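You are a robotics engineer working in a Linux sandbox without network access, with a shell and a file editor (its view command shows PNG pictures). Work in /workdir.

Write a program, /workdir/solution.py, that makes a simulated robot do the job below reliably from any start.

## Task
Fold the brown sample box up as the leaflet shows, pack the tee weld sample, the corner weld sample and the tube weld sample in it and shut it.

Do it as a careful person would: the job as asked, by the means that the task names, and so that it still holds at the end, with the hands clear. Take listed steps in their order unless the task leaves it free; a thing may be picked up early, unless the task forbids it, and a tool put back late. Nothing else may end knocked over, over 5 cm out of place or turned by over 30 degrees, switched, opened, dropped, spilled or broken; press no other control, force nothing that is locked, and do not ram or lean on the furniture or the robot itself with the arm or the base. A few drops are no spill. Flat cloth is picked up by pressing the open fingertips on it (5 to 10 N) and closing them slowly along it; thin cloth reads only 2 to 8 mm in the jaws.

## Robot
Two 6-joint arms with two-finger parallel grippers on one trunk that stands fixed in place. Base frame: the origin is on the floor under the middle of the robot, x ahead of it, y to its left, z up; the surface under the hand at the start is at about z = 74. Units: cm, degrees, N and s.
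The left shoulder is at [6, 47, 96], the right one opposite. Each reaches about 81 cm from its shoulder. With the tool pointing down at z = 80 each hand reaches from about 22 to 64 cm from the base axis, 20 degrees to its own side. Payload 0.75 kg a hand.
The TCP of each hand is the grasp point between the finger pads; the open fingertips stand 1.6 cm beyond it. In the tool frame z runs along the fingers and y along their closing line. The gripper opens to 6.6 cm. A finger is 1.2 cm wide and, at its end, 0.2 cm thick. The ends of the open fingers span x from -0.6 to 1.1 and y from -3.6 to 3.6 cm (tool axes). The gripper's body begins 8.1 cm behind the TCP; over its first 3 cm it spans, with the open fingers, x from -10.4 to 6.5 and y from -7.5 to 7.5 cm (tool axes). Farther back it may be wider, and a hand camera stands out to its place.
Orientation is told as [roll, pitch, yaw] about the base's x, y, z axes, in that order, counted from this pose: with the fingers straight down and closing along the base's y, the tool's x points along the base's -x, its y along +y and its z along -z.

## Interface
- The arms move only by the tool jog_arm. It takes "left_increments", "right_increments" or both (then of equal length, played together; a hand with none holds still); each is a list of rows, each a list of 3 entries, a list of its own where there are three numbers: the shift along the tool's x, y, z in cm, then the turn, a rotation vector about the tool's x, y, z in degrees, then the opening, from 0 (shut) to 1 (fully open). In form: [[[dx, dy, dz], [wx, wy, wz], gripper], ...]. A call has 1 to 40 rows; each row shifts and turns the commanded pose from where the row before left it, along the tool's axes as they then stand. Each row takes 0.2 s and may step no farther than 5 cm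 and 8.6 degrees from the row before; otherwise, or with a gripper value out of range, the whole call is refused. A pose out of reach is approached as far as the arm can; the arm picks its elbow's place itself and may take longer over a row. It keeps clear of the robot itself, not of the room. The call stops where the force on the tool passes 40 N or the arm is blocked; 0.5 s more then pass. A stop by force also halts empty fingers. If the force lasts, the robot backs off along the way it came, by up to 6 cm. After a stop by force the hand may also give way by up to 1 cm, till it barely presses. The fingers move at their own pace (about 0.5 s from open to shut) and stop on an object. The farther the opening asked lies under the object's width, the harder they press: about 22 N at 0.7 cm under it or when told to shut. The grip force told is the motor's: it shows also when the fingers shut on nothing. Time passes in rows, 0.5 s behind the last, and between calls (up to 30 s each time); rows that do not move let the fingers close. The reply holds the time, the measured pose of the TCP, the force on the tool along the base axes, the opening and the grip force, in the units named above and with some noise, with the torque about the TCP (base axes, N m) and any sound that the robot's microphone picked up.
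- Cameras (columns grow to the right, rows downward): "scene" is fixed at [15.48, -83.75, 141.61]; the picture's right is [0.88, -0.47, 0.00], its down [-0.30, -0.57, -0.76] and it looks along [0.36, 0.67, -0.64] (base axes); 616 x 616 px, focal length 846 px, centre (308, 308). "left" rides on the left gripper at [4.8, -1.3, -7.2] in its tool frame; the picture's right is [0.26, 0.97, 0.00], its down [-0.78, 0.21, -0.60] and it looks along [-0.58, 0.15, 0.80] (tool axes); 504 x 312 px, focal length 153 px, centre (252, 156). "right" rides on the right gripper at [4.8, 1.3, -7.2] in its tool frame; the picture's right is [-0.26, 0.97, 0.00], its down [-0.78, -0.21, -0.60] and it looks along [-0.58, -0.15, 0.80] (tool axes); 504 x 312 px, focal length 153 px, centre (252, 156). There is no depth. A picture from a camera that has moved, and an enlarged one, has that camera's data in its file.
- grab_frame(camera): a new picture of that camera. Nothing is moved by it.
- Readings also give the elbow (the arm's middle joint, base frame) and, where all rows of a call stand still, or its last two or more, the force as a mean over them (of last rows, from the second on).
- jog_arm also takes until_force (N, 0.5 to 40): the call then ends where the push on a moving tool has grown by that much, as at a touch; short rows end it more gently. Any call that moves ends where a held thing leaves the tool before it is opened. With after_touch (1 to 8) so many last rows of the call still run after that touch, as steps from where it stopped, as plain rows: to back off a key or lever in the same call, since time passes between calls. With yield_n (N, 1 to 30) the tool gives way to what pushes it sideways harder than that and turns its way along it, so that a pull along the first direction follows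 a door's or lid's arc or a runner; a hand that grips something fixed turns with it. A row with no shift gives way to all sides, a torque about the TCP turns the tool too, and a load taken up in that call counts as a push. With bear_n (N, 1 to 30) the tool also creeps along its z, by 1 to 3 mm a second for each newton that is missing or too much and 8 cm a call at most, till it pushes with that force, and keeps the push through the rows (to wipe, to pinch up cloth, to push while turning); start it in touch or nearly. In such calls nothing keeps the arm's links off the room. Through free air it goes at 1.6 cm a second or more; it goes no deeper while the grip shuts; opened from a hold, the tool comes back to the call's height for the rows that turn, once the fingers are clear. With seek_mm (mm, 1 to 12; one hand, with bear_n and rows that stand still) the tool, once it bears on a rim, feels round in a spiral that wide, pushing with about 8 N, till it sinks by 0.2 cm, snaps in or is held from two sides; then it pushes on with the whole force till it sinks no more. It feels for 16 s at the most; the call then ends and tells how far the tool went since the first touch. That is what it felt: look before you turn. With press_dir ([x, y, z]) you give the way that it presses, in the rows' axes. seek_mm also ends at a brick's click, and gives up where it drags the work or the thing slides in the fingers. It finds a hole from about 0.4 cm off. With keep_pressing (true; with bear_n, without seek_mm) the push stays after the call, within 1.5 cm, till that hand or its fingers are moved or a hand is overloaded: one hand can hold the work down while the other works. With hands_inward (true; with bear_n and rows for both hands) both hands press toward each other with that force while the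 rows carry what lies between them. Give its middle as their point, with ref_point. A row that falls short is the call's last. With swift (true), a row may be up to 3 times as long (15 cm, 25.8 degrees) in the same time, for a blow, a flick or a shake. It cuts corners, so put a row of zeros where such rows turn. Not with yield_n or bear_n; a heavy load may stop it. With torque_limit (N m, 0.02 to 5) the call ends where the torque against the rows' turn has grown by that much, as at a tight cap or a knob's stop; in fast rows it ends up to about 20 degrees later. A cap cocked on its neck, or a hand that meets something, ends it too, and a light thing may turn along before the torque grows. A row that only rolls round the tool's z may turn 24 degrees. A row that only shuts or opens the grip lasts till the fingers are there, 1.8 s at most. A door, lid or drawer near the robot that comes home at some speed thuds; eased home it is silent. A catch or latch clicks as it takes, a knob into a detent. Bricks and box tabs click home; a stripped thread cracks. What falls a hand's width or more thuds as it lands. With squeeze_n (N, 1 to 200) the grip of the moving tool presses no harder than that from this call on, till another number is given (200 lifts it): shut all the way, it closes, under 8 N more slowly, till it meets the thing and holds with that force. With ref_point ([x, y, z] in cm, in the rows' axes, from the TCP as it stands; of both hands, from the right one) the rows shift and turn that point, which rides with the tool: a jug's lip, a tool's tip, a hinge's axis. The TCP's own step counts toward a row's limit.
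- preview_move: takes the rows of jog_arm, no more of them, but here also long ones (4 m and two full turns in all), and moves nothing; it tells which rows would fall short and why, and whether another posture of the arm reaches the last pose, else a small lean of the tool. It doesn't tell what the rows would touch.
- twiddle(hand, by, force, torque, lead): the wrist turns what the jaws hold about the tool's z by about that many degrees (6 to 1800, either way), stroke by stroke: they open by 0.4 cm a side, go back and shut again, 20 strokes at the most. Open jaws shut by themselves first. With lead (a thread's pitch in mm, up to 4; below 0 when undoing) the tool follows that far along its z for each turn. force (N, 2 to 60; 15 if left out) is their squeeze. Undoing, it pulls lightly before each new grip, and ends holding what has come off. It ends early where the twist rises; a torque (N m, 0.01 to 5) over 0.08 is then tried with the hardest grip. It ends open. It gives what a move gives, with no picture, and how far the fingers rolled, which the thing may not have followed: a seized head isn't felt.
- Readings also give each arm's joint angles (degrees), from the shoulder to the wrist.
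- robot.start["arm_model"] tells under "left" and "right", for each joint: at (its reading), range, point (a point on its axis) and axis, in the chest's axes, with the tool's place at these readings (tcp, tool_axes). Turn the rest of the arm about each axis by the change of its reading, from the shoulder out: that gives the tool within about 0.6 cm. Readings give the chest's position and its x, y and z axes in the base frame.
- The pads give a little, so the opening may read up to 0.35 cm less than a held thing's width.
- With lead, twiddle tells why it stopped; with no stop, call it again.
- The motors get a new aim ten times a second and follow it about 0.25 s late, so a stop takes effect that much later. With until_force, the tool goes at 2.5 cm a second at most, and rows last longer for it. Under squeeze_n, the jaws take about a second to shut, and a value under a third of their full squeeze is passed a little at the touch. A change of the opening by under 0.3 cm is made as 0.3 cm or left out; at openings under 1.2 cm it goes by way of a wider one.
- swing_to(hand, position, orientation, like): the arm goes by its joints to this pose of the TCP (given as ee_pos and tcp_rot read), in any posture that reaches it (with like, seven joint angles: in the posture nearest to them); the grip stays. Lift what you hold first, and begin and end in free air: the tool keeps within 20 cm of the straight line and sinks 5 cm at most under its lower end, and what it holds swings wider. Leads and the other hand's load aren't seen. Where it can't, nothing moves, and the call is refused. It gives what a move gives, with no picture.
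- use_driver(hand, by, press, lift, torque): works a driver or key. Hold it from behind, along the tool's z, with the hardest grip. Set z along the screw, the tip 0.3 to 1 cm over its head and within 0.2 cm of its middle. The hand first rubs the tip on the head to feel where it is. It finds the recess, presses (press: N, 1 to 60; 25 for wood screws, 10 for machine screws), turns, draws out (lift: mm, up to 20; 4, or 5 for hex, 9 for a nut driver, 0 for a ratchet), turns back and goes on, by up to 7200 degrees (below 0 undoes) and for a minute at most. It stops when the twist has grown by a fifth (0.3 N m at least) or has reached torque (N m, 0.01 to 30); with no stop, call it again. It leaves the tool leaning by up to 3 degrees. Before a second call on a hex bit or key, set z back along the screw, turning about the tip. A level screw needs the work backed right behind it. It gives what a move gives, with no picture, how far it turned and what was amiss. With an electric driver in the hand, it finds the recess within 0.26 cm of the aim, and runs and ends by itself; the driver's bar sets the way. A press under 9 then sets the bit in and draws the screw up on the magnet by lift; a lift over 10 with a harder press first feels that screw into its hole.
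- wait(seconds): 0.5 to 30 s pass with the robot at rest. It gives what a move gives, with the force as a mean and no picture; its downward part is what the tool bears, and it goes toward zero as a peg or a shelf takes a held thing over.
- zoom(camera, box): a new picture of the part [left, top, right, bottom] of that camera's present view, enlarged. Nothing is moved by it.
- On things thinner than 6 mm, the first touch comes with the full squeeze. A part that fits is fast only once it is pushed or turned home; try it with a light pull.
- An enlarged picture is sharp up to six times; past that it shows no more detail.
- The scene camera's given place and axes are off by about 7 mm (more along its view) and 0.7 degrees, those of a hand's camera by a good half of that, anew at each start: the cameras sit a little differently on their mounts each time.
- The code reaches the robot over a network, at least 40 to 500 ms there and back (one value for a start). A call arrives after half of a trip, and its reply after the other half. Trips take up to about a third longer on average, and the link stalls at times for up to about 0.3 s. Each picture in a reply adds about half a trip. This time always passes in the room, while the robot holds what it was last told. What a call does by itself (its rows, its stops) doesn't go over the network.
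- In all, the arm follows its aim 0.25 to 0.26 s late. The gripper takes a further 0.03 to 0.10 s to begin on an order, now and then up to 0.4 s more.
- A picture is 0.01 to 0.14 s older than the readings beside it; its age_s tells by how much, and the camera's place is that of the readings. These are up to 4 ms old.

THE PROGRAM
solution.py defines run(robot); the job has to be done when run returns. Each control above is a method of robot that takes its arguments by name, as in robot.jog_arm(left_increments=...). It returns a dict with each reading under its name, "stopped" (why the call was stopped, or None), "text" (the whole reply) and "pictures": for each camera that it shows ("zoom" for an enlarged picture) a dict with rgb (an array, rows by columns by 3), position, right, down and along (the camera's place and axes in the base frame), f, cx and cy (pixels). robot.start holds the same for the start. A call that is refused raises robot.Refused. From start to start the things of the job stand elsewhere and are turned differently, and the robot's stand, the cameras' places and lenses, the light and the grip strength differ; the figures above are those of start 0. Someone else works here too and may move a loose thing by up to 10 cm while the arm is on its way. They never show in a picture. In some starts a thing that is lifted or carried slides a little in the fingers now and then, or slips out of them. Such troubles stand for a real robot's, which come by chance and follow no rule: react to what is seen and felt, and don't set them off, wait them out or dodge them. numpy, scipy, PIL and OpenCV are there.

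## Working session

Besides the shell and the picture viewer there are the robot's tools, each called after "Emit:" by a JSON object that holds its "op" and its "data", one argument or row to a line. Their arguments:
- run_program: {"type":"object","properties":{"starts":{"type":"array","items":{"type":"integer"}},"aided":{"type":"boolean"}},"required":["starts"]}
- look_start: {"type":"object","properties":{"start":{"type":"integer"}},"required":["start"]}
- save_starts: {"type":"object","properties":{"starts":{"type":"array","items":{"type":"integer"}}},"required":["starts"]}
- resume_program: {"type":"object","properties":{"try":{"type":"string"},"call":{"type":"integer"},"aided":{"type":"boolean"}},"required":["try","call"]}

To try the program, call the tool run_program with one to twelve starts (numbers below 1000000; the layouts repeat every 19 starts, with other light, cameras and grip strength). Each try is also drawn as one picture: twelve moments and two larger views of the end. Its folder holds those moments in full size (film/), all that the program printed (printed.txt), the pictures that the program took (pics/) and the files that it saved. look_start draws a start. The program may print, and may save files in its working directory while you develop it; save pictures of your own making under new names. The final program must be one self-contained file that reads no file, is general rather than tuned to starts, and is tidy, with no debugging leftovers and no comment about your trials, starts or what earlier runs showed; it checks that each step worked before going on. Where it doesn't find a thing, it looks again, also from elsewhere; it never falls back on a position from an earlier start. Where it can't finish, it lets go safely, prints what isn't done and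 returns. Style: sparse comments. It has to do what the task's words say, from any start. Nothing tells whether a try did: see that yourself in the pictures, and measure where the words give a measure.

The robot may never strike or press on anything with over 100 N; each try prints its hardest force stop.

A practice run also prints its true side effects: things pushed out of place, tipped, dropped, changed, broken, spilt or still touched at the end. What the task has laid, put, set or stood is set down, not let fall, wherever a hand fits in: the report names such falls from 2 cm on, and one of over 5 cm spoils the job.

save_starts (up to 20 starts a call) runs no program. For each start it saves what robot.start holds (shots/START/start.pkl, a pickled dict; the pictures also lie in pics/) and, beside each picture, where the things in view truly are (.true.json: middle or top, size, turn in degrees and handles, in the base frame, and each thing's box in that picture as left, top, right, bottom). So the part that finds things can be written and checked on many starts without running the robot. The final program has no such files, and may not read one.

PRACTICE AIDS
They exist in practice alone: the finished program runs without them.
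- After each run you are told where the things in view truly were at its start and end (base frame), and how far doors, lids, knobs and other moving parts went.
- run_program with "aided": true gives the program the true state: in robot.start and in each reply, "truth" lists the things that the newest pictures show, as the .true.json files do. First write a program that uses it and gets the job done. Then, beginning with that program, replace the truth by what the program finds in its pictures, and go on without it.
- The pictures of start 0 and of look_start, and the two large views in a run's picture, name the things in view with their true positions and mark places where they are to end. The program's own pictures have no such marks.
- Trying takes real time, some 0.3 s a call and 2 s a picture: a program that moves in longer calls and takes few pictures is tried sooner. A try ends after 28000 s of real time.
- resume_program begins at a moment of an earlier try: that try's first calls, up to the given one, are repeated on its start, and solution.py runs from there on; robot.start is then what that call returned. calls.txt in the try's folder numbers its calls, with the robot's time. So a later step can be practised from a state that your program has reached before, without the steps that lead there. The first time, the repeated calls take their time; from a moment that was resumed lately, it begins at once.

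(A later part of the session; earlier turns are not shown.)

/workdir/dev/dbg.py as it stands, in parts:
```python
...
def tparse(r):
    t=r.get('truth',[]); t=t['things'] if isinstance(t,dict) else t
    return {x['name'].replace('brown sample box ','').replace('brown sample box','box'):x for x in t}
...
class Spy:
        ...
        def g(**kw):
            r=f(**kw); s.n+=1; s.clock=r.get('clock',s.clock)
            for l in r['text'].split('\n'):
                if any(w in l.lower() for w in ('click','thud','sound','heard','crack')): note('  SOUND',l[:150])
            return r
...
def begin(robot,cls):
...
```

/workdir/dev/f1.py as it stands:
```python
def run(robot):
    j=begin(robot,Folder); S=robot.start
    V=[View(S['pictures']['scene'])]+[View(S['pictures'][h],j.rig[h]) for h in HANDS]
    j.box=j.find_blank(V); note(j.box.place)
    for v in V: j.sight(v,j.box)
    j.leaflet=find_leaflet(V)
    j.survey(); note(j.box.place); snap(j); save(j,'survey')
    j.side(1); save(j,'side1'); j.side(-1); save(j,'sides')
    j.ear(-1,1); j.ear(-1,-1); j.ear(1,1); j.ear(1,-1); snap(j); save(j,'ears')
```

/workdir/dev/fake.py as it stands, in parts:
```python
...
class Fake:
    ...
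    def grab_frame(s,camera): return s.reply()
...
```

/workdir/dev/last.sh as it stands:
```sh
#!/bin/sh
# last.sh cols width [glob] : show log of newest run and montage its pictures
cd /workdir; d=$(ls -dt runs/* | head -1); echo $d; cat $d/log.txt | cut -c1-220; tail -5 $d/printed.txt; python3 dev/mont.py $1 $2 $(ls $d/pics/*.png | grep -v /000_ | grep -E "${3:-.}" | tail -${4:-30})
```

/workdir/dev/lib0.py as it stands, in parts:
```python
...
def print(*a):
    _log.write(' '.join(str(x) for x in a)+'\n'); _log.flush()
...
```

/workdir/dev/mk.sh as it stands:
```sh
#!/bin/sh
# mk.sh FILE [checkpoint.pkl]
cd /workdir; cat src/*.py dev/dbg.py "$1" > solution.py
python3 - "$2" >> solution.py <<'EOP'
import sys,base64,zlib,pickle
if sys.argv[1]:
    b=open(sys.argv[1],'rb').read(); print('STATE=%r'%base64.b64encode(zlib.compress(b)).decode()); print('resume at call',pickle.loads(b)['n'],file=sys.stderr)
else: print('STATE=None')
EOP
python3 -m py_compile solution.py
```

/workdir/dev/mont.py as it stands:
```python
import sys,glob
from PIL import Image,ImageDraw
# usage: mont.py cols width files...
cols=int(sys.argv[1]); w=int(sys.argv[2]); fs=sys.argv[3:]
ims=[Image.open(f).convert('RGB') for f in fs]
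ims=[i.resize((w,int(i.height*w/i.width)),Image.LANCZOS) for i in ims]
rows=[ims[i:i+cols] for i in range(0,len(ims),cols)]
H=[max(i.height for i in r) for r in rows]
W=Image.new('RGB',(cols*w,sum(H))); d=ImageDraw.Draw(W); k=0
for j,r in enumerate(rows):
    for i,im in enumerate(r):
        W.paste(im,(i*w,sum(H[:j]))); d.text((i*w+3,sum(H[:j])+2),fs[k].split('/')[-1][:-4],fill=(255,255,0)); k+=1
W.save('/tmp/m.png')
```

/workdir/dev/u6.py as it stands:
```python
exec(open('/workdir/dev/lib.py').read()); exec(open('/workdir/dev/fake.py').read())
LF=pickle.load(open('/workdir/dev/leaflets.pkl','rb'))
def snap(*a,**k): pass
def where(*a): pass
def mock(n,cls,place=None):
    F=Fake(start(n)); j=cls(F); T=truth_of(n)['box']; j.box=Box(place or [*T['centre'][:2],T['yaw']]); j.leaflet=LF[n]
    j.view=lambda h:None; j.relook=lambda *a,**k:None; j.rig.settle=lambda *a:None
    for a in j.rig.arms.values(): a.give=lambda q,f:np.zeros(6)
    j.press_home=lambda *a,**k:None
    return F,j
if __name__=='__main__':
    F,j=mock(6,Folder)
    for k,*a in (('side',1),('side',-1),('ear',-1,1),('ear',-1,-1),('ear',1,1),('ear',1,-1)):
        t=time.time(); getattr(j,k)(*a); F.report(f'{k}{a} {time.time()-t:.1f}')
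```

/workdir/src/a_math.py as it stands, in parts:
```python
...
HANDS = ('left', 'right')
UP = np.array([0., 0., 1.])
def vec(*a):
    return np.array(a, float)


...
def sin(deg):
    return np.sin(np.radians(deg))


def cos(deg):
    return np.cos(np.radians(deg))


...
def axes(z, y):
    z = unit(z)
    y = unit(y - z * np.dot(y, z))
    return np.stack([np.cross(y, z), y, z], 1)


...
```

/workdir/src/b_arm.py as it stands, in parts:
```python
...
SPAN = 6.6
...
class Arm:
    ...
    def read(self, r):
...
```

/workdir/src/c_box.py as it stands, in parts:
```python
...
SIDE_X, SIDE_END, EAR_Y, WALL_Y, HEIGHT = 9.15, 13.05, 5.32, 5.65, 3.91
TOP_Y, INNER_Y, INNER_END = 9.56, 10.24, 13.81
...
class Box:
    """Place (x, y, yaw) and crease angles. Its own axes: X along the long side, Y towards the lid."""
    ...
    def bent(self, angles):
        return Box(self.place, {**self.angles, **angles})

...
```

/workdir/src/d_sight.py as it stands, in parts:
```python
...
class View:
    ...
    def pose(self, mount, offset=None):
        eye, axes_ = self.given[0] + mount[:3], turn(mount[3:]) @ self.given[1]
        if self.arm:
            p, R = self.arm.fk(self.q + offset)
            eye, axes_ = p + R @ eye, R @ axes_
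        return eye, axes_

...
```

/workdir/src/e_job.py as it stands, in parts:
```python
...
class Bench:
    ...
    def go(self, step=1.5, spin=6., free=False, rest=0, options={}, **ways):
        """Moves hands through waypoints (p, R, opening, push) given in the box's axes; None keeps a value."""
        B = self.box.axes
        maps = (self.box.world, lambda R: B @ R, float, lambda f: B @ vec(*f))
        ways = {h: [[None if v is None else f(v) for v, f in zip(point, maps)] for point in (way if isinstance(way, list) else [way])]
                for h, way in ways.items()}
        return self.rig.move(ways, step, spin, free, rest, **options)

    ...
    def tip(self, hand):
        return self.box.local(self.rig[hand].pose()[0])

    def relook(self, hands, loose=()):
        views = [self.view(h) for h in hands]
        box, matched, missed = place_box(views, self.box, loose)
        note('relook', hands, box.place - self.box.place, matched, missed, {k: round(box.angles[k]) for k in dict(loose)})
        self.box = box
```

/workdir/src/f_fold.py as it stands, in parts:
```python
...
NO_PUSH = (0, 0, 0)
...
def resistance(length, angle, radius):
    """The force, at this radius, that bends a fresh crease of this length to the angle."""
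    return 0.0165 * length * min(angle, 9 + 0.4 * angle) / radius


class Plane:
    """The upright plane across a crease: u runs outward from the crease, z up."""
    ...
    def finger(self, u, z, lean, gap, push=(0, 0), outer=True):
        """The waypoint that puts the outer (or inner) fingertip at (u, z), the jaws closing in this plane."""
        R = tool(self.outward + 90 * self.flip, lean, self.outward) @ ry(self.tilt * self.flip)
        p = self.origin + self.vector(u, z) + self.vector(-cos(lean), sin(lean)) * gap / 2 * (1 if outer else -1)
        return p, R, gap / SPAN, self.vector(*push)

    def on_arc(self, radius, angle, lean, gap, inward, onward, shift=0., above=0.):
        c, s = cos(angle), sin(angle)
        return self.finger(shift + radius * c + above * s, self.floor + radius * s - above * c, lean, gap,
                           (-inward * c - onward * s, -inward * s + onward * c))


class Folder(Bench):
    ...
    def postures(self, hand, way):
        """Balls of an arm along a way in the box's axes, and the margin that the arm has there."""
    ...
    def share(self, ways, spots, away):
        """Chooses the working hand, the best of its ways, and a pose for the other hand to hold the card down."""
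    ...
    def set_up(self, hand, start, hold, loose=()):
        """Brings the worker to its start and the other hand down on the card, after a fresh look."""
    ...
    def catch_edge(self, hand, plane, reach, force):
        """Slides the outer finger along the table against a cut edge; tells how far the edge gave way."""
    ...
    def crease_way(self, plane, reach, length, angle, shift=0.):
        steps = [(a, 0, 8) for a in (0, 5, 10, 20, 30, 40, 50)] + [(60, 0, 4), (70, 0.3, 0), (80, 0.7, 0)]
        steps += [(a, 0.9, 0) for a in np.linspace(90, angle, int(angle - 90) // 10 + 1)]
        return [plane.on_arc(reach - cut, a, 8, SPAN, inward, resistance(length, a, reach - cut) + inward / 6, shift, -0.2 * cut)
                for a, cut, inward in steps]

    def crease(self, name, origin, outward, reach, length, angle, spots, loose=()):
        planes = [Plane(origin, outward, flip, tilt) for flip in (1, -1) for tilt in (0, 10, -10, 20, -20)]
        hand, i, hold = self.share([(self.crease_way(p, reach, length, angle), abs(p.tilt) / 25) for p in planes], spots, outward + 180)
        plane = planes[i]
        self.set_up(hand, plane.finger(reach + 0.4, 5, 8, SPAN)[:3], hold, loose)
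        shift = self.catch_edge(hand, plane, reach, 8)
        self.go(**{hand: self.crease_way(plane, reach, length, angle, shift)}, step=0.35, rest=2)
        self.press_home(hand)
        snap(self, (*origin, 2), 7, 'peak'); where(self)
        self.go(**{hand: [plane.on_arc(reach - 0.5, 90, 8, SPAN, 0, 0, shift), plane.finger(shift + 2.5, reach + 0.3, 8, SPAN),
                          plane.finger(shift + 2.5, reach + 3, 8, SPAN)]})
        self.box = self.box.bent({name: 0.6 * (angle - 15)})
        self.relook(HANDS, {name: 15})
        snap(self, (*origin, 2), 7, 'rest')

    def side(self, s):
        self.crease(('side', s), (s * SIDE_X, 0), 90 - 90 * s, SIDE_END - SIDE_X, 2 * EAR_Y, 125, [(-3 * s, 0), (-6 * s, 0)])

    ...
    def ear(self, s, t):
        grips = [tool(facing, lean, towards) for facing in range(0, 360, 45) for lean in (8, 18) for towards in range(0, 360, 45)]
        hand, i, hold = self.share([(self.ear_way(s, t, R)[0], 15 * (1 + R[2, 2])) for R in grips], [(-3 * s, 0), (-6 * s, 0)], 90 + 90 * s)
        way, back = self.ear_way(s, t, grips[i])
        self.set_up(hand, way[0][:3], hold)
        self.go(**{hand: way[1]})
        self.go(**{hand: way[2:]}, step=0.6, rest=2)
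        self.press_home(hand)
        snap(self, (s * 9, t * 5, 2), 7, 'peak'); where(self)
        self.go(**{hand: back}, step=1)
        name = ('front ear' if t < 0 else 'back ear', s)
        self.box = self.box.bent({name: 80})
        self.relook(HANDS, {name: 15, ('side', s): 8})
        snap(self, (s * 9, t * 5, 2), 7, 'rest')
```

```bash
cd /workdir && cat >> src/f_fold.py <<'EOF'
    def raise_way(self, plane, shift=0.):
        reach, length = INNER_END - WALL_Y, 2 * SIDE_X
        steps = [(a, 0, 4.5) for a in (0, 3, 6, 10, 15, 20)] + [(30, 0.1, 3.5), (40, 0.2, 2.5), (50, 0.4, 1.5), (60, 0.6, 0.5),
                                                                  (70, 0.9, 0), (85, 1.4, 0), (100, 1.6, 0)]
        return [plane.on_arc(reach - cut, a, 8, SPAN, inward, resistance(length, a, reach - cut) + inward / 8, shift)
                for a, cut, inward in steps]

    def raise_front(self):
        planes = [Plane((0, -WALL_Y), -90, flip, tilt) for flip in (1, -1) for tilt in (0, 10, -10, 20, -20)]
        hand, i, hold = self.share([(self.raise_way(p), abs(p.tilt) / 25) for p in planes], [(-2, 4), (2, 4)], 90)
        plane, reach = planes[i], INNER_END - WALL_Y
        self.set_up(hand, plane.finger(reach + 0.4, 5, 8, SPAN)[:3], hold)
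        shift = self.catch_edge(hand, plane, reach, 4.5)
        way = self.raise_way(plane, shift)
        self.go(**{hand: way[:7]}, step=0.4)
        snap(self, (0, -8, 2), 11, 'lift'); where(self)
        self.go(**{hand: way[7:]}, step=0.6, rest=2)
        snap(self, (0, -8, 2), 11, 'peak'); where(self)
        self.go(**{hand: [plane.finger(3, 6.8, 8, SPAN), plane.finger(8, 6.8, 8, SPAN), plane.finger(8, 10, 8, SPAN)]})
        self.box = self.box.bent({'front': 42, 'top': 10, 'inner': 10})
        self.relook(HANDS, {'front': 15, 'top': 8, 'inner': 8})
        snap(self, (0, -8, 2), 11, 'rest')

    def roll_way(self, plane):
        way = []
        for a in (30, 45, 60, 75):
            edge = 8.1 * vec(cos(a), sin(a))
            way.append(plane.finger(edge[0] - 0.1, edge[1] + 0.15 - 1.4, 35, np.interp(a, (30, 60), (1.5, 3.5)), outer=False))
        for fold, lean, slack in ((0, 35, 3.5), (25, 35, 2.3), (50, 35, 1), (70, 35, 0.4), (90, 29, 0), (110, 20, 0), (130, 12, 0),
                                  (150, 6, 0), (165, 3, -0.1), (180, 0, -0.2)):
            u = -0.68 * sin(fold / 2) - 2.3 * sin(fold) + 0.15 * cos(fold)
            z = 4.06 + 0.68 * cos(fold / 2) + 2.3 * cos(fold) + 0.15 * sin(fold)
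            push = resistance(2 * SIDE_X, fold / 2, 2.8) * vec(-cos(fold), -sin(fold))
            way.append(plane.finger(u, z, lean, (0.15 + slack - u) / cos(lean), (min(push[0], 0), push[1]), outer=False))
        return way

    def roll_front(self):
        planes = [Plane((0, -WALL_Y), -90, flip, tilt) for flip in (1, -1) for tilt in (0, 10, -10, 20, -20)]
        hand, i, hold = self.share([(self.roll_way(p), abs(p.tilt) / 25) for p in planes], [(-2, 4), (2, 4)], 90)
        way = self.roll_way(planes[i])
        self.set_up(hand, (way[0][0] + vec(0, -1.5, 5), *way[0][1:3]), hold)
        self.go(**{hand: [(way[0][0] + vec(0, -1.5, 0),), way[0]]})
        for a, b in ((1, 5), (5, 8), (8, 10), (10, 12), (12, 14)):
            self.go(**{hand: way[a:b]}, step=0.5, spin=4)
            snap(self, (0, -6, 3), 11, b); where(self)
        self.go(**{hand: (None, None, 0, NO_PUSH)}, rest=3)
        snap(self, (0, -6, 3), 11, 'pinch'); where(self)
        self.go(**{hand: [(None, None, 0.5), (way[-1][0] + UP * 6,)]})
        self.box = self.box.bent({k: 90 for k in ('front', 'top', 'inner', ('side', 1), ('side', -1), ('front ear', 1), ('front ear', -1))})
        self.relook(HANDS, {'front': 15})
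        snap(self, (0, -6, 3), 11, 'rest')


EOF
python3 - <<'EOF'
s=open('/workdir/src/f_fold.py').read()
s=s.replace("""7, 'rest')


    def raise_way""","""7, 'rest')

    def raise_way""").replace("for lean in (8, 18) for towards","for lean in (8, 18, 28) for towards")
open('/workdir/src/f_fold.py','w').write(s)
s=open('/workdir/dev/u6.py').read()
s=s.replace("F,j=mock(6,Folder)","F,j=mock(int(sys.argv[1]),Folder,eval(sys.argv[2]) if len(sys.argv)>2 else None)").replace("('ear',1,-1)):","('ear',1,-1),('raise_front',),('roll_front',)):")
open('/workdir/dev/u6.py','w').write(s)
EOF
for n in 17 7; do python3 dev/u6.py $n 2>&1 | grep -v ^edge | tail -17; done
```

```text
ear[-1, -1] 0.8 t=70 apart/easeL/easeR/lowL/lowR [ 2.7 16.3 17.2  8.8  3.9]
share right 118 margin 2.478600158422168 hold [-6.    0.    0.52] [-0.22  0.38  0.9 ] [-0.45  0.78 -0.44]
ear[1, 1] 0.8  t=90 apart/easeL/easeR/lowL/lowR [ 1.6 22.2  9.7  5.1  4.3]
share right 72 margin 3 hold [-6.    0.    0.52] [-0.22  0.38  0.9 ] [-0.45  0.78 -0.44]
ear[1, -1] 0.9 t=102 apart/easeL/easeR/lowL/lowR [ 2.8 24.5 14.3  5.1  9.6]
share right 5 margin 1.3331530989135112 hold [-2.    4.    0.62] [-0.32  0.56  0.77] [-0.88  0.12 -0.45]
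raise_front[] 0.3 t=126 apart/easeL/easeR/lowL/lowR [ 2.6 12.1  8.7  3.9  7.7]
Traceback (most recent call last):
  File "/workdir/dev/u6.py", line 14, in <module>
    t=time.time(); getattr(j,k)(*a); F.report(f'{k}{a} {time.time()-t:.1f}')
                   ~~~~~~~~~~~~^^^^
  File "/workdir/src/f_fold.py", line 213, in roll_front
    hand, i, hold = self.share([(self.roll_way(p), abs(p.tilt) / 25) for p in planes], [(-2, 4), (2, 4)], 90)
                    ~~~~~~~~~~^^^^^^^^^^^^^^^^^^^^^^^^^^^^^^^^^^^^^^^^^^^^^^^^^^^^^^^^^^^^^^^^^^^^^^^^^^^^^^^
  File "/workdir/src/f_fold.py", line 80, in share
    raise Trouble('the hands cannot both get at the box')
Trouble: the hands cannot both get at the box
share right 96 margin 3 hold [-6.   0.   0.4] [-0.18  0.1   0.98] [-0.85  0.49 -0.21]
tight way -0.434522371293637
ear[1, 1] 1.8  t=105 apart/easeL/easeR/lowL/lowR [ 0.5 22.6  2.5  6.8  3.6]
share right 24 margin 2.846153057999585 hold [-6.   0.   0.4] [-0.21  0.    0.98] [-0.69 -0.71 -0.15]
ear[1, -1] 1.1 t=131 apart/easeL/easeR/lowL/lowR [ 1.4 23.8 17.2  7.   8.5]
share right 5 margin 1.0405684207138535 hold [-2.    4.    0.52] [-0.22  0.38  0.9 ] [ 0.93 -0.2   0.31]
raise_front[] 0.5 t=166 apart/easeL/easeR/lowL/lowR [ 0.4  3.8 18.1  5.9  7.6]
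Traceback (most recent call last):
  File "/workdir/dev/u6.py", line 14, in <module>
    t=time.time(); getattr(j,k)(*a); F.report(f'{k}{a} {time.time()-t:.1f}')
                   ~~~~~~~~~~~~^^^^
  File "/workdir/src/f_fold.py", line 213, in roll_front
    hand, i, hold = self.share([(self.roll_way(p), abs(p.tilt) / 25) for p in planes], [(-2, 4), (2, 4)], 90)
                    ~~~~~~~~~~^^^^^^^^^^^^^^^^^^^^^^^^^^^^^^^^^^^^^^^^^^^^^^^^^^^^^^^^^^^^^^^^^^^^^^^^^^^^^^^
  File "/workdir/src/f_fold.py", line 80, in share
    raise Trouble('the hands cannot both get at the box')
Trouble: the hands cannot both get at the box
```

```bash
cd /workdir && cat > dev/u7.py <<'EOF'
__name__='x'; exec(open('/workdir/dev/u6.py').read())
F,j=mock(7,Folder); j.leaflet=np.zeros((0,4))
planes=[Plane((0,-WALL_Y),-90,f,t) for f in (1,-1) for t in (0,10,-10,20,-20)]
ways=[j.roll_way(p)[::3]+j.roll_way(p)[-1:] for p in planes]
for yaw in range(-90,91,15):
    row=[]
    for x in (34,38,42,46):
        for y in (-8,0,8):
            j.box=Box((x,y,yaw)); m=max((j.postures(h,w)[1],h[0]) for h in HANDS for w in ways); row.append(f'{m[0]:4.1f}{m[1]}')
        row.append('|')
    print(f'{yaw:4d}',*row)
EOF
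python3 dev/u7.py
```

```text
 -90 -3.3r -3.3r -3.3r | -3.3r -3.3r -3.3r | -2.1r -2.1r -2.1l |  1.5r  1.7r  1.5l |
 -75 -3.3r -3.3r -3.3r | -3.3r -3.3r -3.3r | -1.0r -1.3r -0.2l |  2.1r  2.2r  2.3l |
 -60 -3.3r -3.3r -3.3r | -0.8r -3.3r -2.1r |  0.3r  0.3r  1.2l |  3.2r  2.4l  3.8l |
 -45 -0.2r -0.2r -3.3r |  2.7r  1.4r  0.3r |  3.3r  2.1r  2.0l |  4.0r  2.6r  2.9l |
 -30  4.2r  4.0r  2.5r |  5.2r  4.5r  0.6r |  5.2r  3.0r -9.0r |  4.1r  2.0r -9.0r |
 -15  5.2r  4.6r  1.9r |  5.7r  4.4r  0.8r |  5.7r  2.9r -9.0r |  4.3r  2.4r -9.0r |
   0  5.7r  4.8r  2.3r |  5.7r  4.9r  1.2r |  5.9r  3.5r  0.2r |  5.0r  3.4r -9.0r |
  15  5.9r  5.5r  3.4r |  5.9r  5.1r  2.0r |  5.8r  4.5r  2.2r |  5.8r  3.8r  0.3r |
  30  5.9r  5.8r  4.2r |  5.9r  5.4r  3.5r |  5.8r  5.0r  2.1r |  5.0r  4.3r -9.0r |
  45  5.8r  4.7r  4.1r |  4.7r  4.6r  2.5r |  4.4r  2.9r  0.3r |  2.5r  0.6r -9.0r |
  60  3.5r  3.1r -9.0r |  3.4r  1.5r -9.0r |  1.3r -9.0r -9.0r | -9.0r -9.0r -9.0r |
  75  2.1r -9.0r -9.0r | -9.0r -9.0r -9.0r | -9.0r -9.0r -9.0r | -9.0r -9.0r -9.0r |
  90 -9.0r -9.0r -9.0r | -9.0r -9.0r -9.0r | -9.0r -9.0r -9.0r | -9.0r -9.0r -9.0r |
```

```bash
cd /workdir && cat > dev/u7.py <<'EOF'
__name__='x'; exec(open('/workdir/dev/u6.py').read())
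F,j=mock(7,Folder); j.leaflet=np.zeros((0,4))
class Got(Exception): pass
def note(*a):
    if a[0]=='share': raise Got(a[1][0],a[2],a[4])
for yaw in eval(sys.argv[1]):
    for x,y in product((34,38,42),(-6,0,6)):
        row=[]; j.box=Box((x,y,yaw))
        for k,*a in (('side',1),('side',-1),('ear',-1,1),('ear',-1,-1),('ear',1,1),('ear',1,-1),('raise_front',),('roll_front',)):
            try: getattr(j,k)(*a)
            except Got as g: h,i,m=g.args; row.append(f'{m:3.1f}{h}'+(f'{(0,10,-10,20,-20)[i%5]:+03d}' if k!='ear' else f'{(8,18,28)[i//8%3]:02d}'))
            except Trouble: row.append('  --  ')
        print(yaw,x,f'{y:2d}',*row,flush=True)
EOF
(python3 dev/u7.py "(-45,-30)" > /tmp/a.txt &  python3 dev/u7.py "(-15,0)" > /tmp/b.txt; wait); cat /tmp/a.txt /tmp/b.txt
```

```text
-45 34 -6 2.6r+00 3.0l+10 3.0l08 2.2l08 3.0r08 3.0r08 2.9r-10   --  
-45 34  0 2.9r+00 3.0l+10 3.0l08 2.9l18 2.9r18 3.0r08 2.9r-10   --  
-45 34  6 3.0r+10 3.0l+10 3.0l08 2.9l18 2.5l18 3.0r08 2.9r-10   --  
-45 38 -6 3.0r+00 3.0l+00 3.0l08 3.0l08 2.7r08 3.0r08 3.0r+00 2.3r-20
-45 38  0 3.0r+10 3.0l+00 3.0l08 3.0l08 2.3r18 3.0r08 3.0r+00 1.4r-20
-45 38  6 3.0r+20 3.0l+00 3.0l08 2.9l08 2.5l18 3.0r08 3.0r+00 0.2r+00
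-45 42 -6 3.0r+00 2.7l+00 3.0l08 3.0l08 2.9r18 3.0r08 2.4r+00 3.0r-20
-45 42  0 3.0r+10 3.0l+00 3.0l08 3.0l08 2.2r28 3.0r08 3.0r+00 2.0r-20
-45 42  6 2.6r+20 2.9l+00 3.0l08 2.9l08 2.2l28 2.8r08 1.4r-10 1.1r-20
-30 34 -6 2.9r+00 1.7l+20 3.0l08 1.6l08 2.9r08 3.0r08 3.0r+00 2.9r-20
-30 34  0 2.9r+10 1.7l+20 3.0l08 2.8l18 2.9l18 3.0r08 3.0r+00 2.9r-20
-30 34  6 3.0r+20 1.7l+20 2.9l08 2.0l08 2.9l08 3.0r08 3.0r+00 2.9r-20
-30 38 -6 3.0r+00 3.0l+00 3.0l08 2.6l08 3.0r18 3.0r08 3.0r+00 3.0r-20
-30 38  0 3.0r+20 2.9l+00 3.0l08 2.9l08 3.0l28 3.0r08 3.0r+00 2.9r-20
-30 38  6 2.2r+20 2.9l+00 2.9l08 2.9l08 3.0l18 3.0r08 3.0r+00 1.9r-20
-30 42 -6 3.0r+10 3.0l+10 3.0l08 3.0l18 2.8r28 3.0r08 3.0r+00 3.0r-10
-30 42  0 2.9r+20 2.9l+00 3.0l08 3.0l08 1.7l28 3.0r08 3.0r+00 2.9r-20
-30 42  6 0.5r+20 2.0l+00 2.6l08 2.1l08 2.3l18 3.0r18 0.5r+10 0.8r+20
-15 34 -6 2.9r+20   --   3.0l08 2.6r08 2.9r18 3.0r08 3.0r-20 3.0r-10
-15 34  0 2.9r+20   --   3.0l08 2.6r08 2.9l08 3.0r08 3.0r+00 3.0r-10
-15 34  6 2.0r+20   --   3.0l08 2.4r08 2.3l08 3.0r08 3.0r+00 3.0r-10
-15 38 -6 2.8r+10 3.0l+20 3.0l08 1.6r08 3.0r28 3.0r08 3.0r-20 3.0r-10
-15 38  0 2.8r+20 2.9l+20 3.0l08 2.9r08 3.0l18 3.0r08 2.5r+00 3.0r-10
-15 38  6 0.2l-20 2.6l+10 2.8l08 3.0r08 3.0l08 3.0r18 3.0r+00 1.4r-10
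-15 42 -6 3.0r+20 3.0l+10 3.0l08 2.2l18 1.8r28 3.0r08 3.0r-20 2.6r+00
-15 42  0 0.6r+20 3.0l+10 2.9l08 3.0l08 3.0l28 2.8r08 2.1r+00 2.9r-10
-15 42  6   --   2.3l+00 2.9l08 2.9r08 3.0l18 3.0r28 1.9r+10 0.5r+00
0 34 -6 2.6r+10   --   3.0l08 2.9r08 2.9l18 3.0r08 3.0r+00 3.0r+00
0 34  0 2.2l-20   --   3.0l08 3.0r08 2.5l08 3.0r08 2.6r+00 3.0r+00
0 34  6 2.6l-10   --   2.9l08 3.0r08 2.6l08 2.9r18 3.0r+00 3.0r+00
0 38 -6 2.8r+20 1.5l+00 3.0l08 2.9r08 2.4l18 3.0r08 3.0r-10 3.0r+00
0 38  0   --   1.5r+00 3.0l08 3.0r08 3.0l08 3.0r08 3.0r+00 3.0r+00
0 38  6 2.8l-20 1.5r+00 2.9l08 3.0r08 3.0l08 2.4r18 2.7r+10 2.0r+00
0 42 -6 0.4r+20 2.9l+20 3.0l08 1.9r08 2.6l28 3.0r08 2.4r+00 3.0r+00
0 42  0   --   2.6l+10 2.9l08 2.9r08 3.0l18 3.0r18 2.5r+00 3.0r+00
0 42  6 0.4l-20 2.9r-20 1.9l08 3.0r08 3.0l08 2.6r28 3.0r+20 1.8r+10
```

```bash
cd /workdir && python3 dev/u6.py 8 2>&1 | grep -v ^edge | cut -c1-110 | tail -17; dev/mk.sh dev/f1.py
```

```text
share right 6 margin 3 hold [-6.    0.    0.62] [-0.32  0.56  0.77] [ 0.34  0.82 -0.45]
side[1] 0.7    t=23 apart/easeL/easeR/lowL/lowR [ 3.1 14.6 20.9  3.7  7. ]
share left 0 margin 2.1501878614663044 hold [3.   0.   0.62] [ 0.56 -0.32  0.77] [ 0.12 -0.88 -0.45]
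side[-1] 0.9   t=49 apart/easeL/easeR/lowL/lowR [ 2.1 14.8 19.7  4.4  3.8]
share left 26 margin 3 hold [3.   0.   0.62] [ 0.56 -0.32  0.77] [ 0.12 -0.88 -0.45]
ear[-1, 1] 1.1 t=66 apart/easeL/easeR/lowL/lowR [ 5.1 25.  19.7  8.7  3.8]
share left 26 margin 2.6808298078771404 hold [3.   0.   0.62] [ 0.56 -0.32  0.77] [ 0.12 -0.88 -0.45]
ear[-1, -1] 1.0 t=77 apart/easeL/easeR/lowL/lowR [ 3.1 16.  19.7  8.7  3.8]
share right 134 margin 3 hold [-6.    0.    0.34] [-0.1   0.18  0.98] [0.87 0.5  0.  ]
ear[1, 1] 0.9  t=95 apart/easeL/easeR/lowL/lowR [ 2.9 19.2 12.8  7.4  4.2]
share right 24 margin 3 hold [-6.    0.    0.34] [-0.1   0.18  0.98] [0.87 0.5  0.  ]
ear[1, -1] 0.8 t=111 apart/easeL/easeR/lowL/lowR [ 2.7 22.6 11.8  7.4  8.6]
share right 5 margin 2.5021839928107052 hold [-2.    4.    0.62] [0.   0.64 0.77] [ 0.71 -0.54  0.45]
raise_front[] 0.9 t=152 apart/easeL/easeR/lowL/lowR [ 1.4 13.5 19.   3.4  7.8]
share right 9 margin 3 hold [-2.    4.    0.62] [0.   0.64 0.77] [ 0.71 -0.54  0.45]
roll_front[] 0.2 t=170 apart/easeL/easeR/lowL/lowR [ 3.2 13.5 15.   3.4  5. ]
```

Emit:
{"op": "run_program", "data": {
  "starts": [8],
  "aided": true
}}

```text
start 8: the program ran to its end; ended at 181 s after 112 calls; force stops 0; side effects: lab box is still touched; picture: runs/023_start8/film.png
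truly, at the start (base frame, cm): brown sample box middle [36.2, -3.8, 74.1], turned -35.0 degrees; tee weld sample middle [39.6, 24.8, 75.0], turned -35.0 degrees; brown sample box inside top [36.3, -3.6, 74.3], turned -35.0 degrees; corner weld sample middle [23.7, 20.0, 75.0], turned 99.0 degrees; tube weld sample middle [62.7, -18.0, 75.0], turned 59.0 degrees; brown sample box right front ear middle [40.7, -16.5, 74.1], turned to -0.0 degrees (shut 90.0, open 0.0); brown sample box right side middle [45.2, -10.2, 74.1], turned to 0.0 degrees (shut 90.0, open 0.0); brown sample box wall top middle [30.4, -11.8, 74.1], turned to -0.0 degrees (shut 90.0, open 0.0); brown sample box front wall middle [31.7, -10.0, 74.1], turned to -0.0 degrees (shut 90.0, open 0.0); brown sample box inner wall middle [29.1, -13.7, 74.1], turned to -0.0 degrees (shut 90.0, open 0.0); brown sample box right back ear middle [49.6, -4.0, 74.1], turned to 0.0 degrees (shut 90.0, open 0.0); brown sample box left lid wing middle [36.6, 14.3, 74.1], turned to 0.0 degrees (shut 90.0, open 0.0); brown sample box left back ear middle [31.5, 8.8, 74.1], turned to 0.0 degrees (shut 90.0, open 0.0); brown sample box back wall middle [40.6, 2.5, 74.1], turned to -0.0 degrees (shut 90.0, open 0.0); brown sample box left front ear middle [22.6, -3.7, 74.1], turned to -0.0 degrees (shut 90.0, open 0.0); brown sample box left side middle [27.1, 2.7, 74.1], turned to 0.0 degrees (shut 90.0, open 0.0)
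truly, at the end (base frame, cm): brown sample box middle [36.1, -3.8, 74.1], turned -35.0 degrees; tee weld sample middle [39.6, 24.8, 75.0], turned -35.0 degrees; brown sample box inside top [36.2, -3.7, 74.3], turned -35.0 degrees; corner weld sample middle [23.7, 20.0, 75.0], turned 99.0 degrees; tube weld sample middle [62.7, -18.0, 75.0], turned 59.0 degrees; brown sample box left side middle [27.0, 2.6, 74.1], turned to 0.1 degrees (shut 90.0, open 0.0); brown sample box right front ear middle [40.6, -16.6, 74.2], turned to 0.0 degrees (shut 90.0, open 0.0); brown sample box left back ear middle [31.4, 8.7, 74.2], turned to 0.2 degrees (shut 90.0, open 0.0); brown sample box left front ear middle [22.5, -3.7, 74.2], turned to 0.0 degrees (shut 90.0, open 0.0); brown sample box back wall middle [40.5, 2.4, 74.1], turned to 0.1 degrees (shut 90.0, open 0.0); brown sample box front wall middle [31.6, -10.1, 74.2], turned to 0.0 degrees (shut 90.0, open 0.0); brown sample box wall top middle [30.3, -11.9, 74.2], turned to -0.0 degrees (shut 90.0, open 0.0); brown sample box right side middle [45.1, -10.3, 74.2], turned to 0.7 degrees (shut 90.0, open 0.0); brown sample box inner wall middle [29.0, -13.7, 74.2], turned to -0.0 degrees (shut 90.0, open 0.0); brown sample box left lid wing middle [36.5, 14.2, 74.1], turned to 0.0 degrees (shut 90.0, open 0.0); brown sample box lid middle [44.6, 8.2, 74.2], turned to -0.1 degrees (shut 90.0, open 0.0)
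truly, parts that move: brown sample box right front ear turns from 90 (shut) to 0 (open) degrees: -0 at the start, -0 to -0 on the way, 0 at the end; brown sample box right side turns from 90 (shut) to 0 (open) degrees: 0 at the start, 0 to 0.7 on the way, 0.7 at the end; brown sample box wall top turns from 90 (shut) to 0 (open) degrees: -0 at the start, -0 to -0 on the way, -0 at the end; brown sample box front wall turns from 90 (shut) to 0 (open) degrees: -0 at the start, -0 to -0 on the way, 0 at the end; brown sample box inner wall turns from 90 (shut) to 0 (open) degrees: -0 at the start, -0 to -0 on the way, -0 at the end; brown sample box right back ear turns from 90 (shut) to 0 (open) degrees: 0 at the start, 0 to 0.1 on the way, 0.1 at the end; brown sample box left lid wing turns from 90 (shut) to 0 (open) degrees: 0 at the start, 0 to 0 on the way, 0 at the end; brown sample box left back ear turns from 90 (shut) to 0 (open) degrees: 0 at the start, 0 to 0.2 on the way, 0.2 at the end
```

```bash
cd /workdir && dev/last.sh 5 340 zoom 15
```

```text
runs/023_start8
[ 37.   -2.5 -36. ]
leaflet [  0.96  63.5   17.    74.   -33.  ]
left sighted
left lost
left sighted
left sighted
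left sighted
right sighted
right sighted
right sighted
right lost
right sighted
calibrated 14.72 of 168 [-0.01  0.29 -0.26 -0.78  0.57  2.02  0.17  0.27 -0.04 -0.14 -0.06 -0.16 -0.03  0.11  0.09 -1.72  1.46 -2.05  0.23  0.44  0.23 -0.1   0.64  0.22 -1.06 -1.75  0.13]
[ 35.94  -4.25 -35.87]
SNAP 21 t=36.9   box=[36.2, -3.8, 74.1] yaw -35.0 tilt 0
CHECKPOINT survey call 21 t 36.9
share right 6 margin 3 hold [-6.    0.    0.62] [-0.32  0.56  0.77] [ 0.34  0.82 -0.45]
relook ('left', 'right') [-0.14 -0.12 -0.14] 174 58 {}
edge -0.25 [9.53 0.28 0.78]
   miss [2.28 0.08 0.09]
   miss [0.55 0.05 0.05]
   miss [-0.2 -0.1 -0. ]
SNAP 36 t=62.9 peak  box=[35.9, -3.6, 74.1] yaw -35.0 tilt 0
   l [-6.19  0.11  0.48] want [-6.   -0.    0.62] F [-1.79 -0.43 21.6 ] g 0.0 r [3.57 0.03 3.01] want [ 3.76 -0.    3.01] F [-0.36 -1.37  1.9 ] g 6.59
relook ('left', 'right') [-0.15  0.24  0.13] 107 36 {('side', 1): 40}
SNAP 40 t=65.0 rest  box=[35.9, -3.6, 74.1] yaw -35.0 tilt 0
CHECKPOINT side1 call 40 t 65.0
share left 1 margin 3 hold [3.   0.   0.62] [ 0.56 -0.32  0.77] [ 0.12 -0.88 -0.45]
relook ('left', 'right') [-0.29 -0.03 -0.05] 158 38 {}
edge -2.62 [-7.16  2.05  1.43]
   miss [-0.67 -0.97  0.09]
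   miss [ 0.18  0.7  -0.  ]
   miss [-0.27 -0.62  0.22]
SNAP 56 t=96.7 peak rs=1 box=[36.0, -3.9, 74.1] yaw -35.0 tilt 0
   l [-1.55 -0.68  3.01] want [-1.4  -0.    3.01] F [-2.79  1.81 -3.3 ] g 6.59 r [ 3.17 -0.26  0.42] want [ 3.   -0.    0.62] F [-1.99  4.61 22.7 ] g 0.0
relook ('left', 'right') [ 0.12 -0.21 -0.08] 105 57 {('side', -1): 46}
SNAP 60 t=98.8 rest rs=1 box=[36.0, -3.9, 74.1] yaw -35.0 tilt 0
CHECKPOINT sides call 60 t 98.8
share left 26 margin 3 hold [3.   0.   0.62] [ 0.56 -0.32  0.77] [ 0.12 -0.88 -0.45]
relook ['left'] [-0.64  0.18 -3.16] 17 29 {}
   miss [0.25 0.58 0.12]
   miss [-0.07 -0.33  0.08]
   miss [0.16 0.24 0.05]
SNAP 68 t=117.7 peak rs=1 box=[36.0, -3.9, 74.1] yaw -35.0 tilt 0
   l [-7.89  3.19  2.35] want [-7.88  3.02  2.4 ] F [ 4.91 -2.7  -4.4 ] g 0.0 r [3.58 0.24 0.42] want [3.38 0.52 0.62] F [-1.59  3.22 23.5 ] g 0.0
relook ('left', 'right') [ 0.36 -0.11  1.15] 31 86 {('back ear', -1): 80, ('side', -1): 46}
SNAP 72 t=120.1 rest rs=1 box=[36.0, -3.9, 74.1] yaw -35.0 tilt 0
share left 26 margin 2.21 hold [3.   0.   0.62] [ 0.56 -0.32  0.77] [ 0.12 -0.88 -0.45]
relook ['left'] [0.29 0.51 2.16] 18 43 {}
   miss [ 0.09 -0.17  0.3 ]
   miss [0.18 0.27 0.03]
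   miss [-0.03 -0.22  0.03]
SNAP 80 t=135.0 peak rs=1 box=[36.0, -3.9, 74.1] yaw -35.0 tilt 0
   l [-7.96 -3.14  2.41] want [-7.88 -3.02  2.4 ] F [ 4.59 -3.1  -3.4 ] g 0.0 r [ 3.31 -0.69  0.42] want [ 3.11 -0.38  0.62] F [-2.92  2.33 22.9 ] g 0.0
relook ('left', 'right') [ 0.28 -0.83  0.66] 41 96 {('front ear', -1): 80, ('side', -1): 60}
SNAP 84 t=137.5 rest rs=1 box=[36.0, -3.9, 74.1] yaw -35.0 tilt 0
share right 134 margin 3 hold [-6.    0.    0.34] [-0.1   0.18  0.98] [0.87 0.5  0.  ]
relook ('left', 'right') [-0.11  0.18 -0.84] 96 67 {}
   miss [-0.7   0.15  0.36]
   miss [0.38 0.04 0.22]
   miss [-0.18  0.06  0.16]
SNAP 96 t=158.4 peak rs=1 box=[36.1, -3.9, 74.1] yaw -35.0 tilt 0
   l [-6.21  0.06  0.35] want [-6.    0.    0.34] F [ 2.4  -2.45 16.3 ] g 0.0 r [7.92 3.12 2.39] want [7.88 3.02 2.4 ] F [-0.6  -1.55 -4.8 ] g 0.0
relook ('left', 'right') [ 0.21 -0.08  0.11] 65 85 {('back ear', 1): 80, ('side', 1): 40}
SNAP 100 t=160.9 rest rs=1 box=[36.1, -3.9, 74.1] yaw -35.0 tilt 0
share right 24 margin 3 hold [-6.    0.    0.34] [-0.1   0.18  0.98] [0.87 0.5  0.  ]
relook ['right'] [ 0.39 -0.09  1.12] 22 76 {}
   miss [-0.73  0.03 -0.09]
   miss [ 0.2  -0.22 -0.14]
   miss [-0.1  -0.07  0.04]
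SNAP 107 t=177.6 peak rs=1 box=[36.1, -3.8, 74.1] yaw -35.0 tilt 0
   l [-6.81  0.01  0.33] want [-6.58 -0.07  0.34] F [ 2.63 -1.34 16.7 ] g 0.0 r [ 7.98 -2.96  2.36] want [ 7.88 -3.02  2.4 ] F [-1.05  2.56  3.2 ] g 0.0
relook ('left', 'right') [-0.55 -0.17 -1.96] 27 68 {('front ear', 1): 80, ('side', 1): 24}
SNAP 111 t=180.0 rest rs=1 box=[36.1, -3.8, 74.1] yaw -35.0 tilt 0
SNAP 112 t=180.0  rs=1 box=[36.1, -3.8, 74.1] yaw -35.0 tilt 0
CHECKPOINT ears call 112 t 180.0
```

View /tmp/m.png

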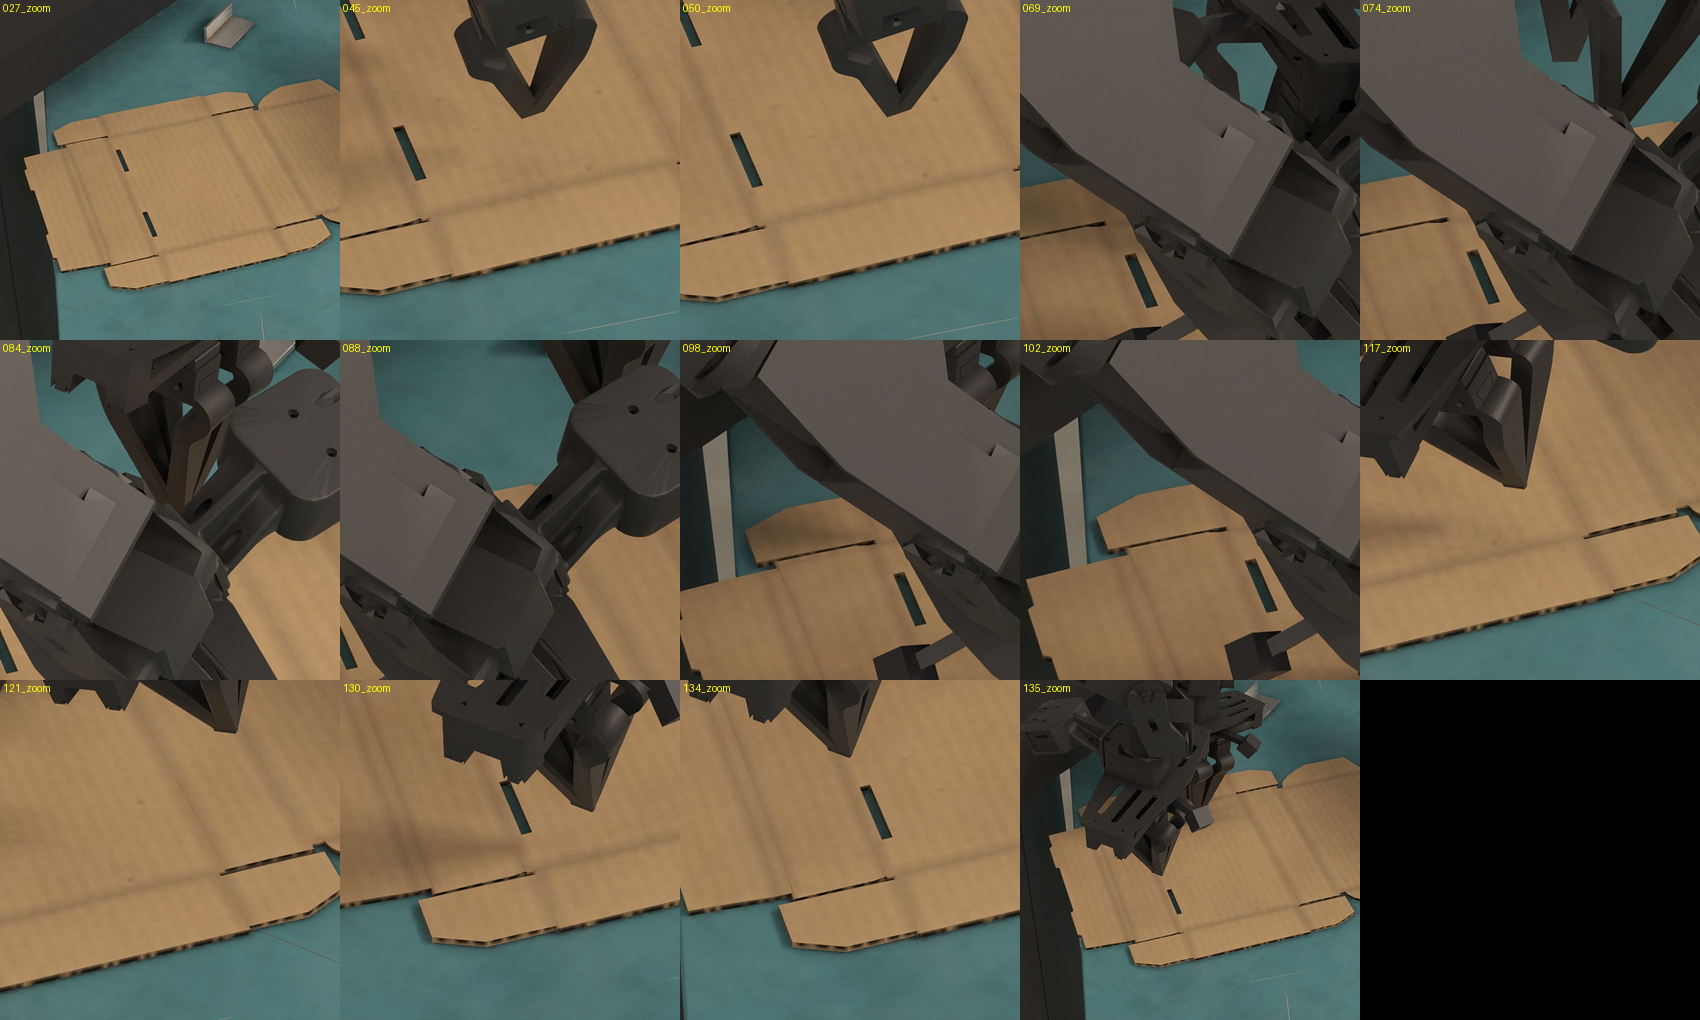

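```bash
cd /workdir && cat > dev/f2.py <<'EOF'
def trial(j,hand,plane,name,lean,z,fz,force,tan,step,top=12,reach=3.9):
    F=lambda u,z_,push=(0,0): plane.finger(u,z_+0.2*sin(lean)+.5*abs(sin(plane.tilt)),lean,SPAN,push)
    def at():
        t=j.tip(hand)-plane.origin; R=j.box.axes.T@j.rig[hand].pose()[1]; c=[t+R[:,1]*s*j.rig[hand].gap/2 for s in (1,-1)]; c=max(c,key=lambda p:p@plane.out)
        return vec(c@plane.out-reach,c[2]-0.2*sin(lean)-.5*abs(sin(plane.tilt)),c@np.cross(UP,plane.out))
    j.go(**{hand:[F(reach+.5,1.2)]},free=True)
    j.go(**{hand:[F(reach+.5,z),F(reach+.5,z,(0,-fz))]},step=.4); a=at()
    j.go(**{hand:[F(reach-.1,z,(0,-fz)),F(reach-.1,z,(-force,-fz))]},step=.3,rest=2); b=at(); e=b[0]
    if e<-1: note('  popped',lean,plane.tilt,z,fz,force,a,b); j.go(**{hand:[(j.tip(hand)+UP,None,None,NO_PUSH)]}); return
    j.go(**{hand:[F(e+reach*cos(t),z+reach*sin(t),(-force*cos(t)-tan*sin(t),-force*sin(t)+tan*cos(t))) for t in np.linspace(0,top,3)]},step=step); c=at()
    T=tparse(j.robot.grab_frame(camera=hand))
    note('lean',lean,'tilt',plane.tilt,'z',z,'fz',fz,'F',force,'tan',tan,'step',step,a,b,c,'->',T[name]['now'] if name in T else None)
    j.go(**{hand:[(None,None,None,NO_PUSH),F(reach+1,1.5)]})
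def run(robot):
    j=begin(robot,Folder)
    for s,name in ((1,'right side'),(-1,'left side')):
        planes=[Plane((s*SIDE_X,0),90-90*s,flip,tilt) for flip in (1,-1) for tilt in (0,10,-10,20,-20)]
        hand,i,hold=j.share([(j.crease_way(p,3.9,10.6,125),abs(p.tilt)/25) for p in planes],[(-3*s,0),(-6*s,0)],90+90*s)
        pl=planes[i]; j.set_up(hand,pl.finger(4.3,5,8,SPAN)[:3],hold)
        for tilt,lean,z,fz,force,tan,step in ((pl.tilt,8,0,3,8,1,.3),(pl.tilt,8,0,3,5,1,.3),(pl.tilt,8,0,3,3,1,.3),(0,8,0,3,8,1,.3),(0,8,0,3,5,1,.3),(0,3,0,3,5,1,.3),(0,20,0,3,5,1,.3),(0,8,0,3,5,1,.1),(0,8,0,3,5,1,.8)):
            trial(j,hand,Plane((s*SIDE_X,0),90-90*s,pl.flip,tilt),name,lean,z,fz,force,tan,step)
        j.go(**{hand:pl.finger(4.3,5,8,SPAN)})
EOF
dev/mk.sh dev/f2.py runs/023_start8/ck_survey.pkl; sed -n 19,23p runs/023_start8/calls.txt
```

```text
19 36.9 s jog_arm
20 37.0 s grab_frame
21 38.6 s zoom
22 42.8 s jog_arm
23 43.0 s grab_frameresume at call 21
```

Emit:
{"op": "resume_program", "data": {
  "try": "023_start8",
  "call": 21,
  "aided": true
}}

```text
start 8: the program ran to its end; ended at 190 s after 105 calls; force stops 0; side effects: lab box is still touched; picture: runs/024_start8/film.png
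truly, at the start (base frame, cm): brown sample box middle [36.2, -3.8, 74.1], turned -35.0 degrees; tee weld sample middle [39.6, 24.8, 75.0], turned -35.0 degrees; brown sample box inside top [36.3, -3.6, 74.3], turned -35.0 degrees; corner weld sample middle [23.7, 20.0, 75.0], turned 99.0 degrees; tube weld sample middle [62.7, -18.0, 75.0], turned 59.0 degrees; brown sample box right front ear middle [40.7, -16.5, 74.1], turned to -0.0 degrees (shut 90.0, open 0.0); brown sample box right side middle [45.2, -10.2, 74.1], turned to 0.0 degrees (shut 90.0, open 0.0); brown sample box wall top middle [30.4, -11.8, 74.1], turned to -0.0 degrees (shut 90.0, open 0.0); brown sample box front wall middle [31.7, -10.0, 74.1], turned to -0.0 degrees (shut 90.0, open 0.0); brown sample box inner wall middle [29.1, -13.7, 74.1], turned to -0.0 degrees (shut 90.0, open 0.0); brown sample box right back ear middle [49.6, -4.0, 74.1], turned to 0.0 degrees (shut 90.0, open 0.0); brown sample box left lid wing middle [36.6, 14.3, 74.1], turned to 0.0 degrees (shut 90.0, open 0.0); brown sample box left back ear middle [31.5, 8.8, 74.1], turned to 0.0 degrees (shut 90.0, open 0.0); brown sample box back wall middle [40.6, 2.5, 74.1], turned to -0.0 degrees (shut 90.0, open 0.0); brown sample box left front ear middle [22.6, -3.7, 74.1], turned to -0.0 degrees (shut 90.0, open 0.0); brown sample box left side middle [27.1, 2.7, 74.1], turned to 0.0 degrees (shut 90.0, open 0.0)
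truly, at the end (base frame, cm): brown sample box middle [36.8, -4.8, 74.1], turned -38.0 degrees; tee weld sample middle [39.6, 24.8, 75.0], turned -35.0 degrees; brown sample box inside top [36.9, -4.7, 74.3], turned -38.0 degrees; corner weld sample middle [23.7, 20.0, 75.0], turned 99.0 degrees; tube weld sample middle [62.7, -18.0, 75.0], turned 59.0 degrees; brown sample box left side middle [28.0, 2.1, 74.2], turned to 0.2 degrees (shut 90.0, open 0.0); brown sample box right side middle [45.5, -11.7, 74.2], turned to 0.6 degrees (shut 90.0, open 0.0); brown sample box front wall middle [32.0, -10.8, 74.2], turned to 0.0 degrees (shut 90.0, open 0.0); brown sample box back wall middle [41.5, 1.2, 74.2], turned to 0.3 degrees (shut 90.0, open 0.0); brown sample box left back ear middle [32.7, 8.0, 74.2], turned to 0.3 degrees (shut 90.0, open 0.0); brown sample box wall top middle [30.6, -12.6, 74.2], turned to -0.0 degrees (shut 90.0, open 0.0); brown sample box right front ear middle [40.7, -17.8, 74.2], turned to 0.1 degrees (shut 90.0, open 0.0); brown sample box left front ear middle [23.3, -4.0, 74.2], turned to 0.1 degrees (shut 90.0, open 0.0); brown sample box right back ear middle [50.1, -5.8, 74.2], turned to 0.1 degrees (shut 90.0, open 0.0); brown sample box inner wall middle [29.2, -14.4, 74.2], turned to -0.0 degrees (shut 90.0, open 0.0); brown sample box lid middle [45.9, 6.7, 74.2], turned to 0.0 degrees (shut 90.0, open 0.0)
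truly, parts that move: brown sample box right front ear turns from 90 (shut) to 0 (open) degrees: -0 at the start, -0 to 0.1 on the way, 0.1 at the end; brown sample box right side turns from 90 (shut) to 0 (open) degrees: 0 at the start, 0 to 9.7 on the way, 0.6 at the end; brown sample box wall top turns from 90 (shut) to 0 (open) degrees: -0 at the start, -0 to -0 on the way, -0 at the end; brown sample box front wall turns from 90 (shut) to 0 (open) degrees: -0 at the start, -0 to -0 on the way, 0 at the end; brown sample box inner wall turns from 90 (shut) to 0 (open) degrees: -0 at the start, -0 to -0 on the way, -0 at the end; brown sample box right back ear turns from 90 (shut) to 0 (open) degrees: 0 at the start, 0 to 0.1 on the way, 0.1 at the end; brown sample box left lid wing turns from 90 (shut) to 0 (open) degrees: 0 at the start, 0 to 0 on the way, -0 at the end; brown sample box left back ear turns from 90 (shut) to 0 (open) degrees: 0 at the start, 0 to 0.3 on the way, 0.3 at the end
```

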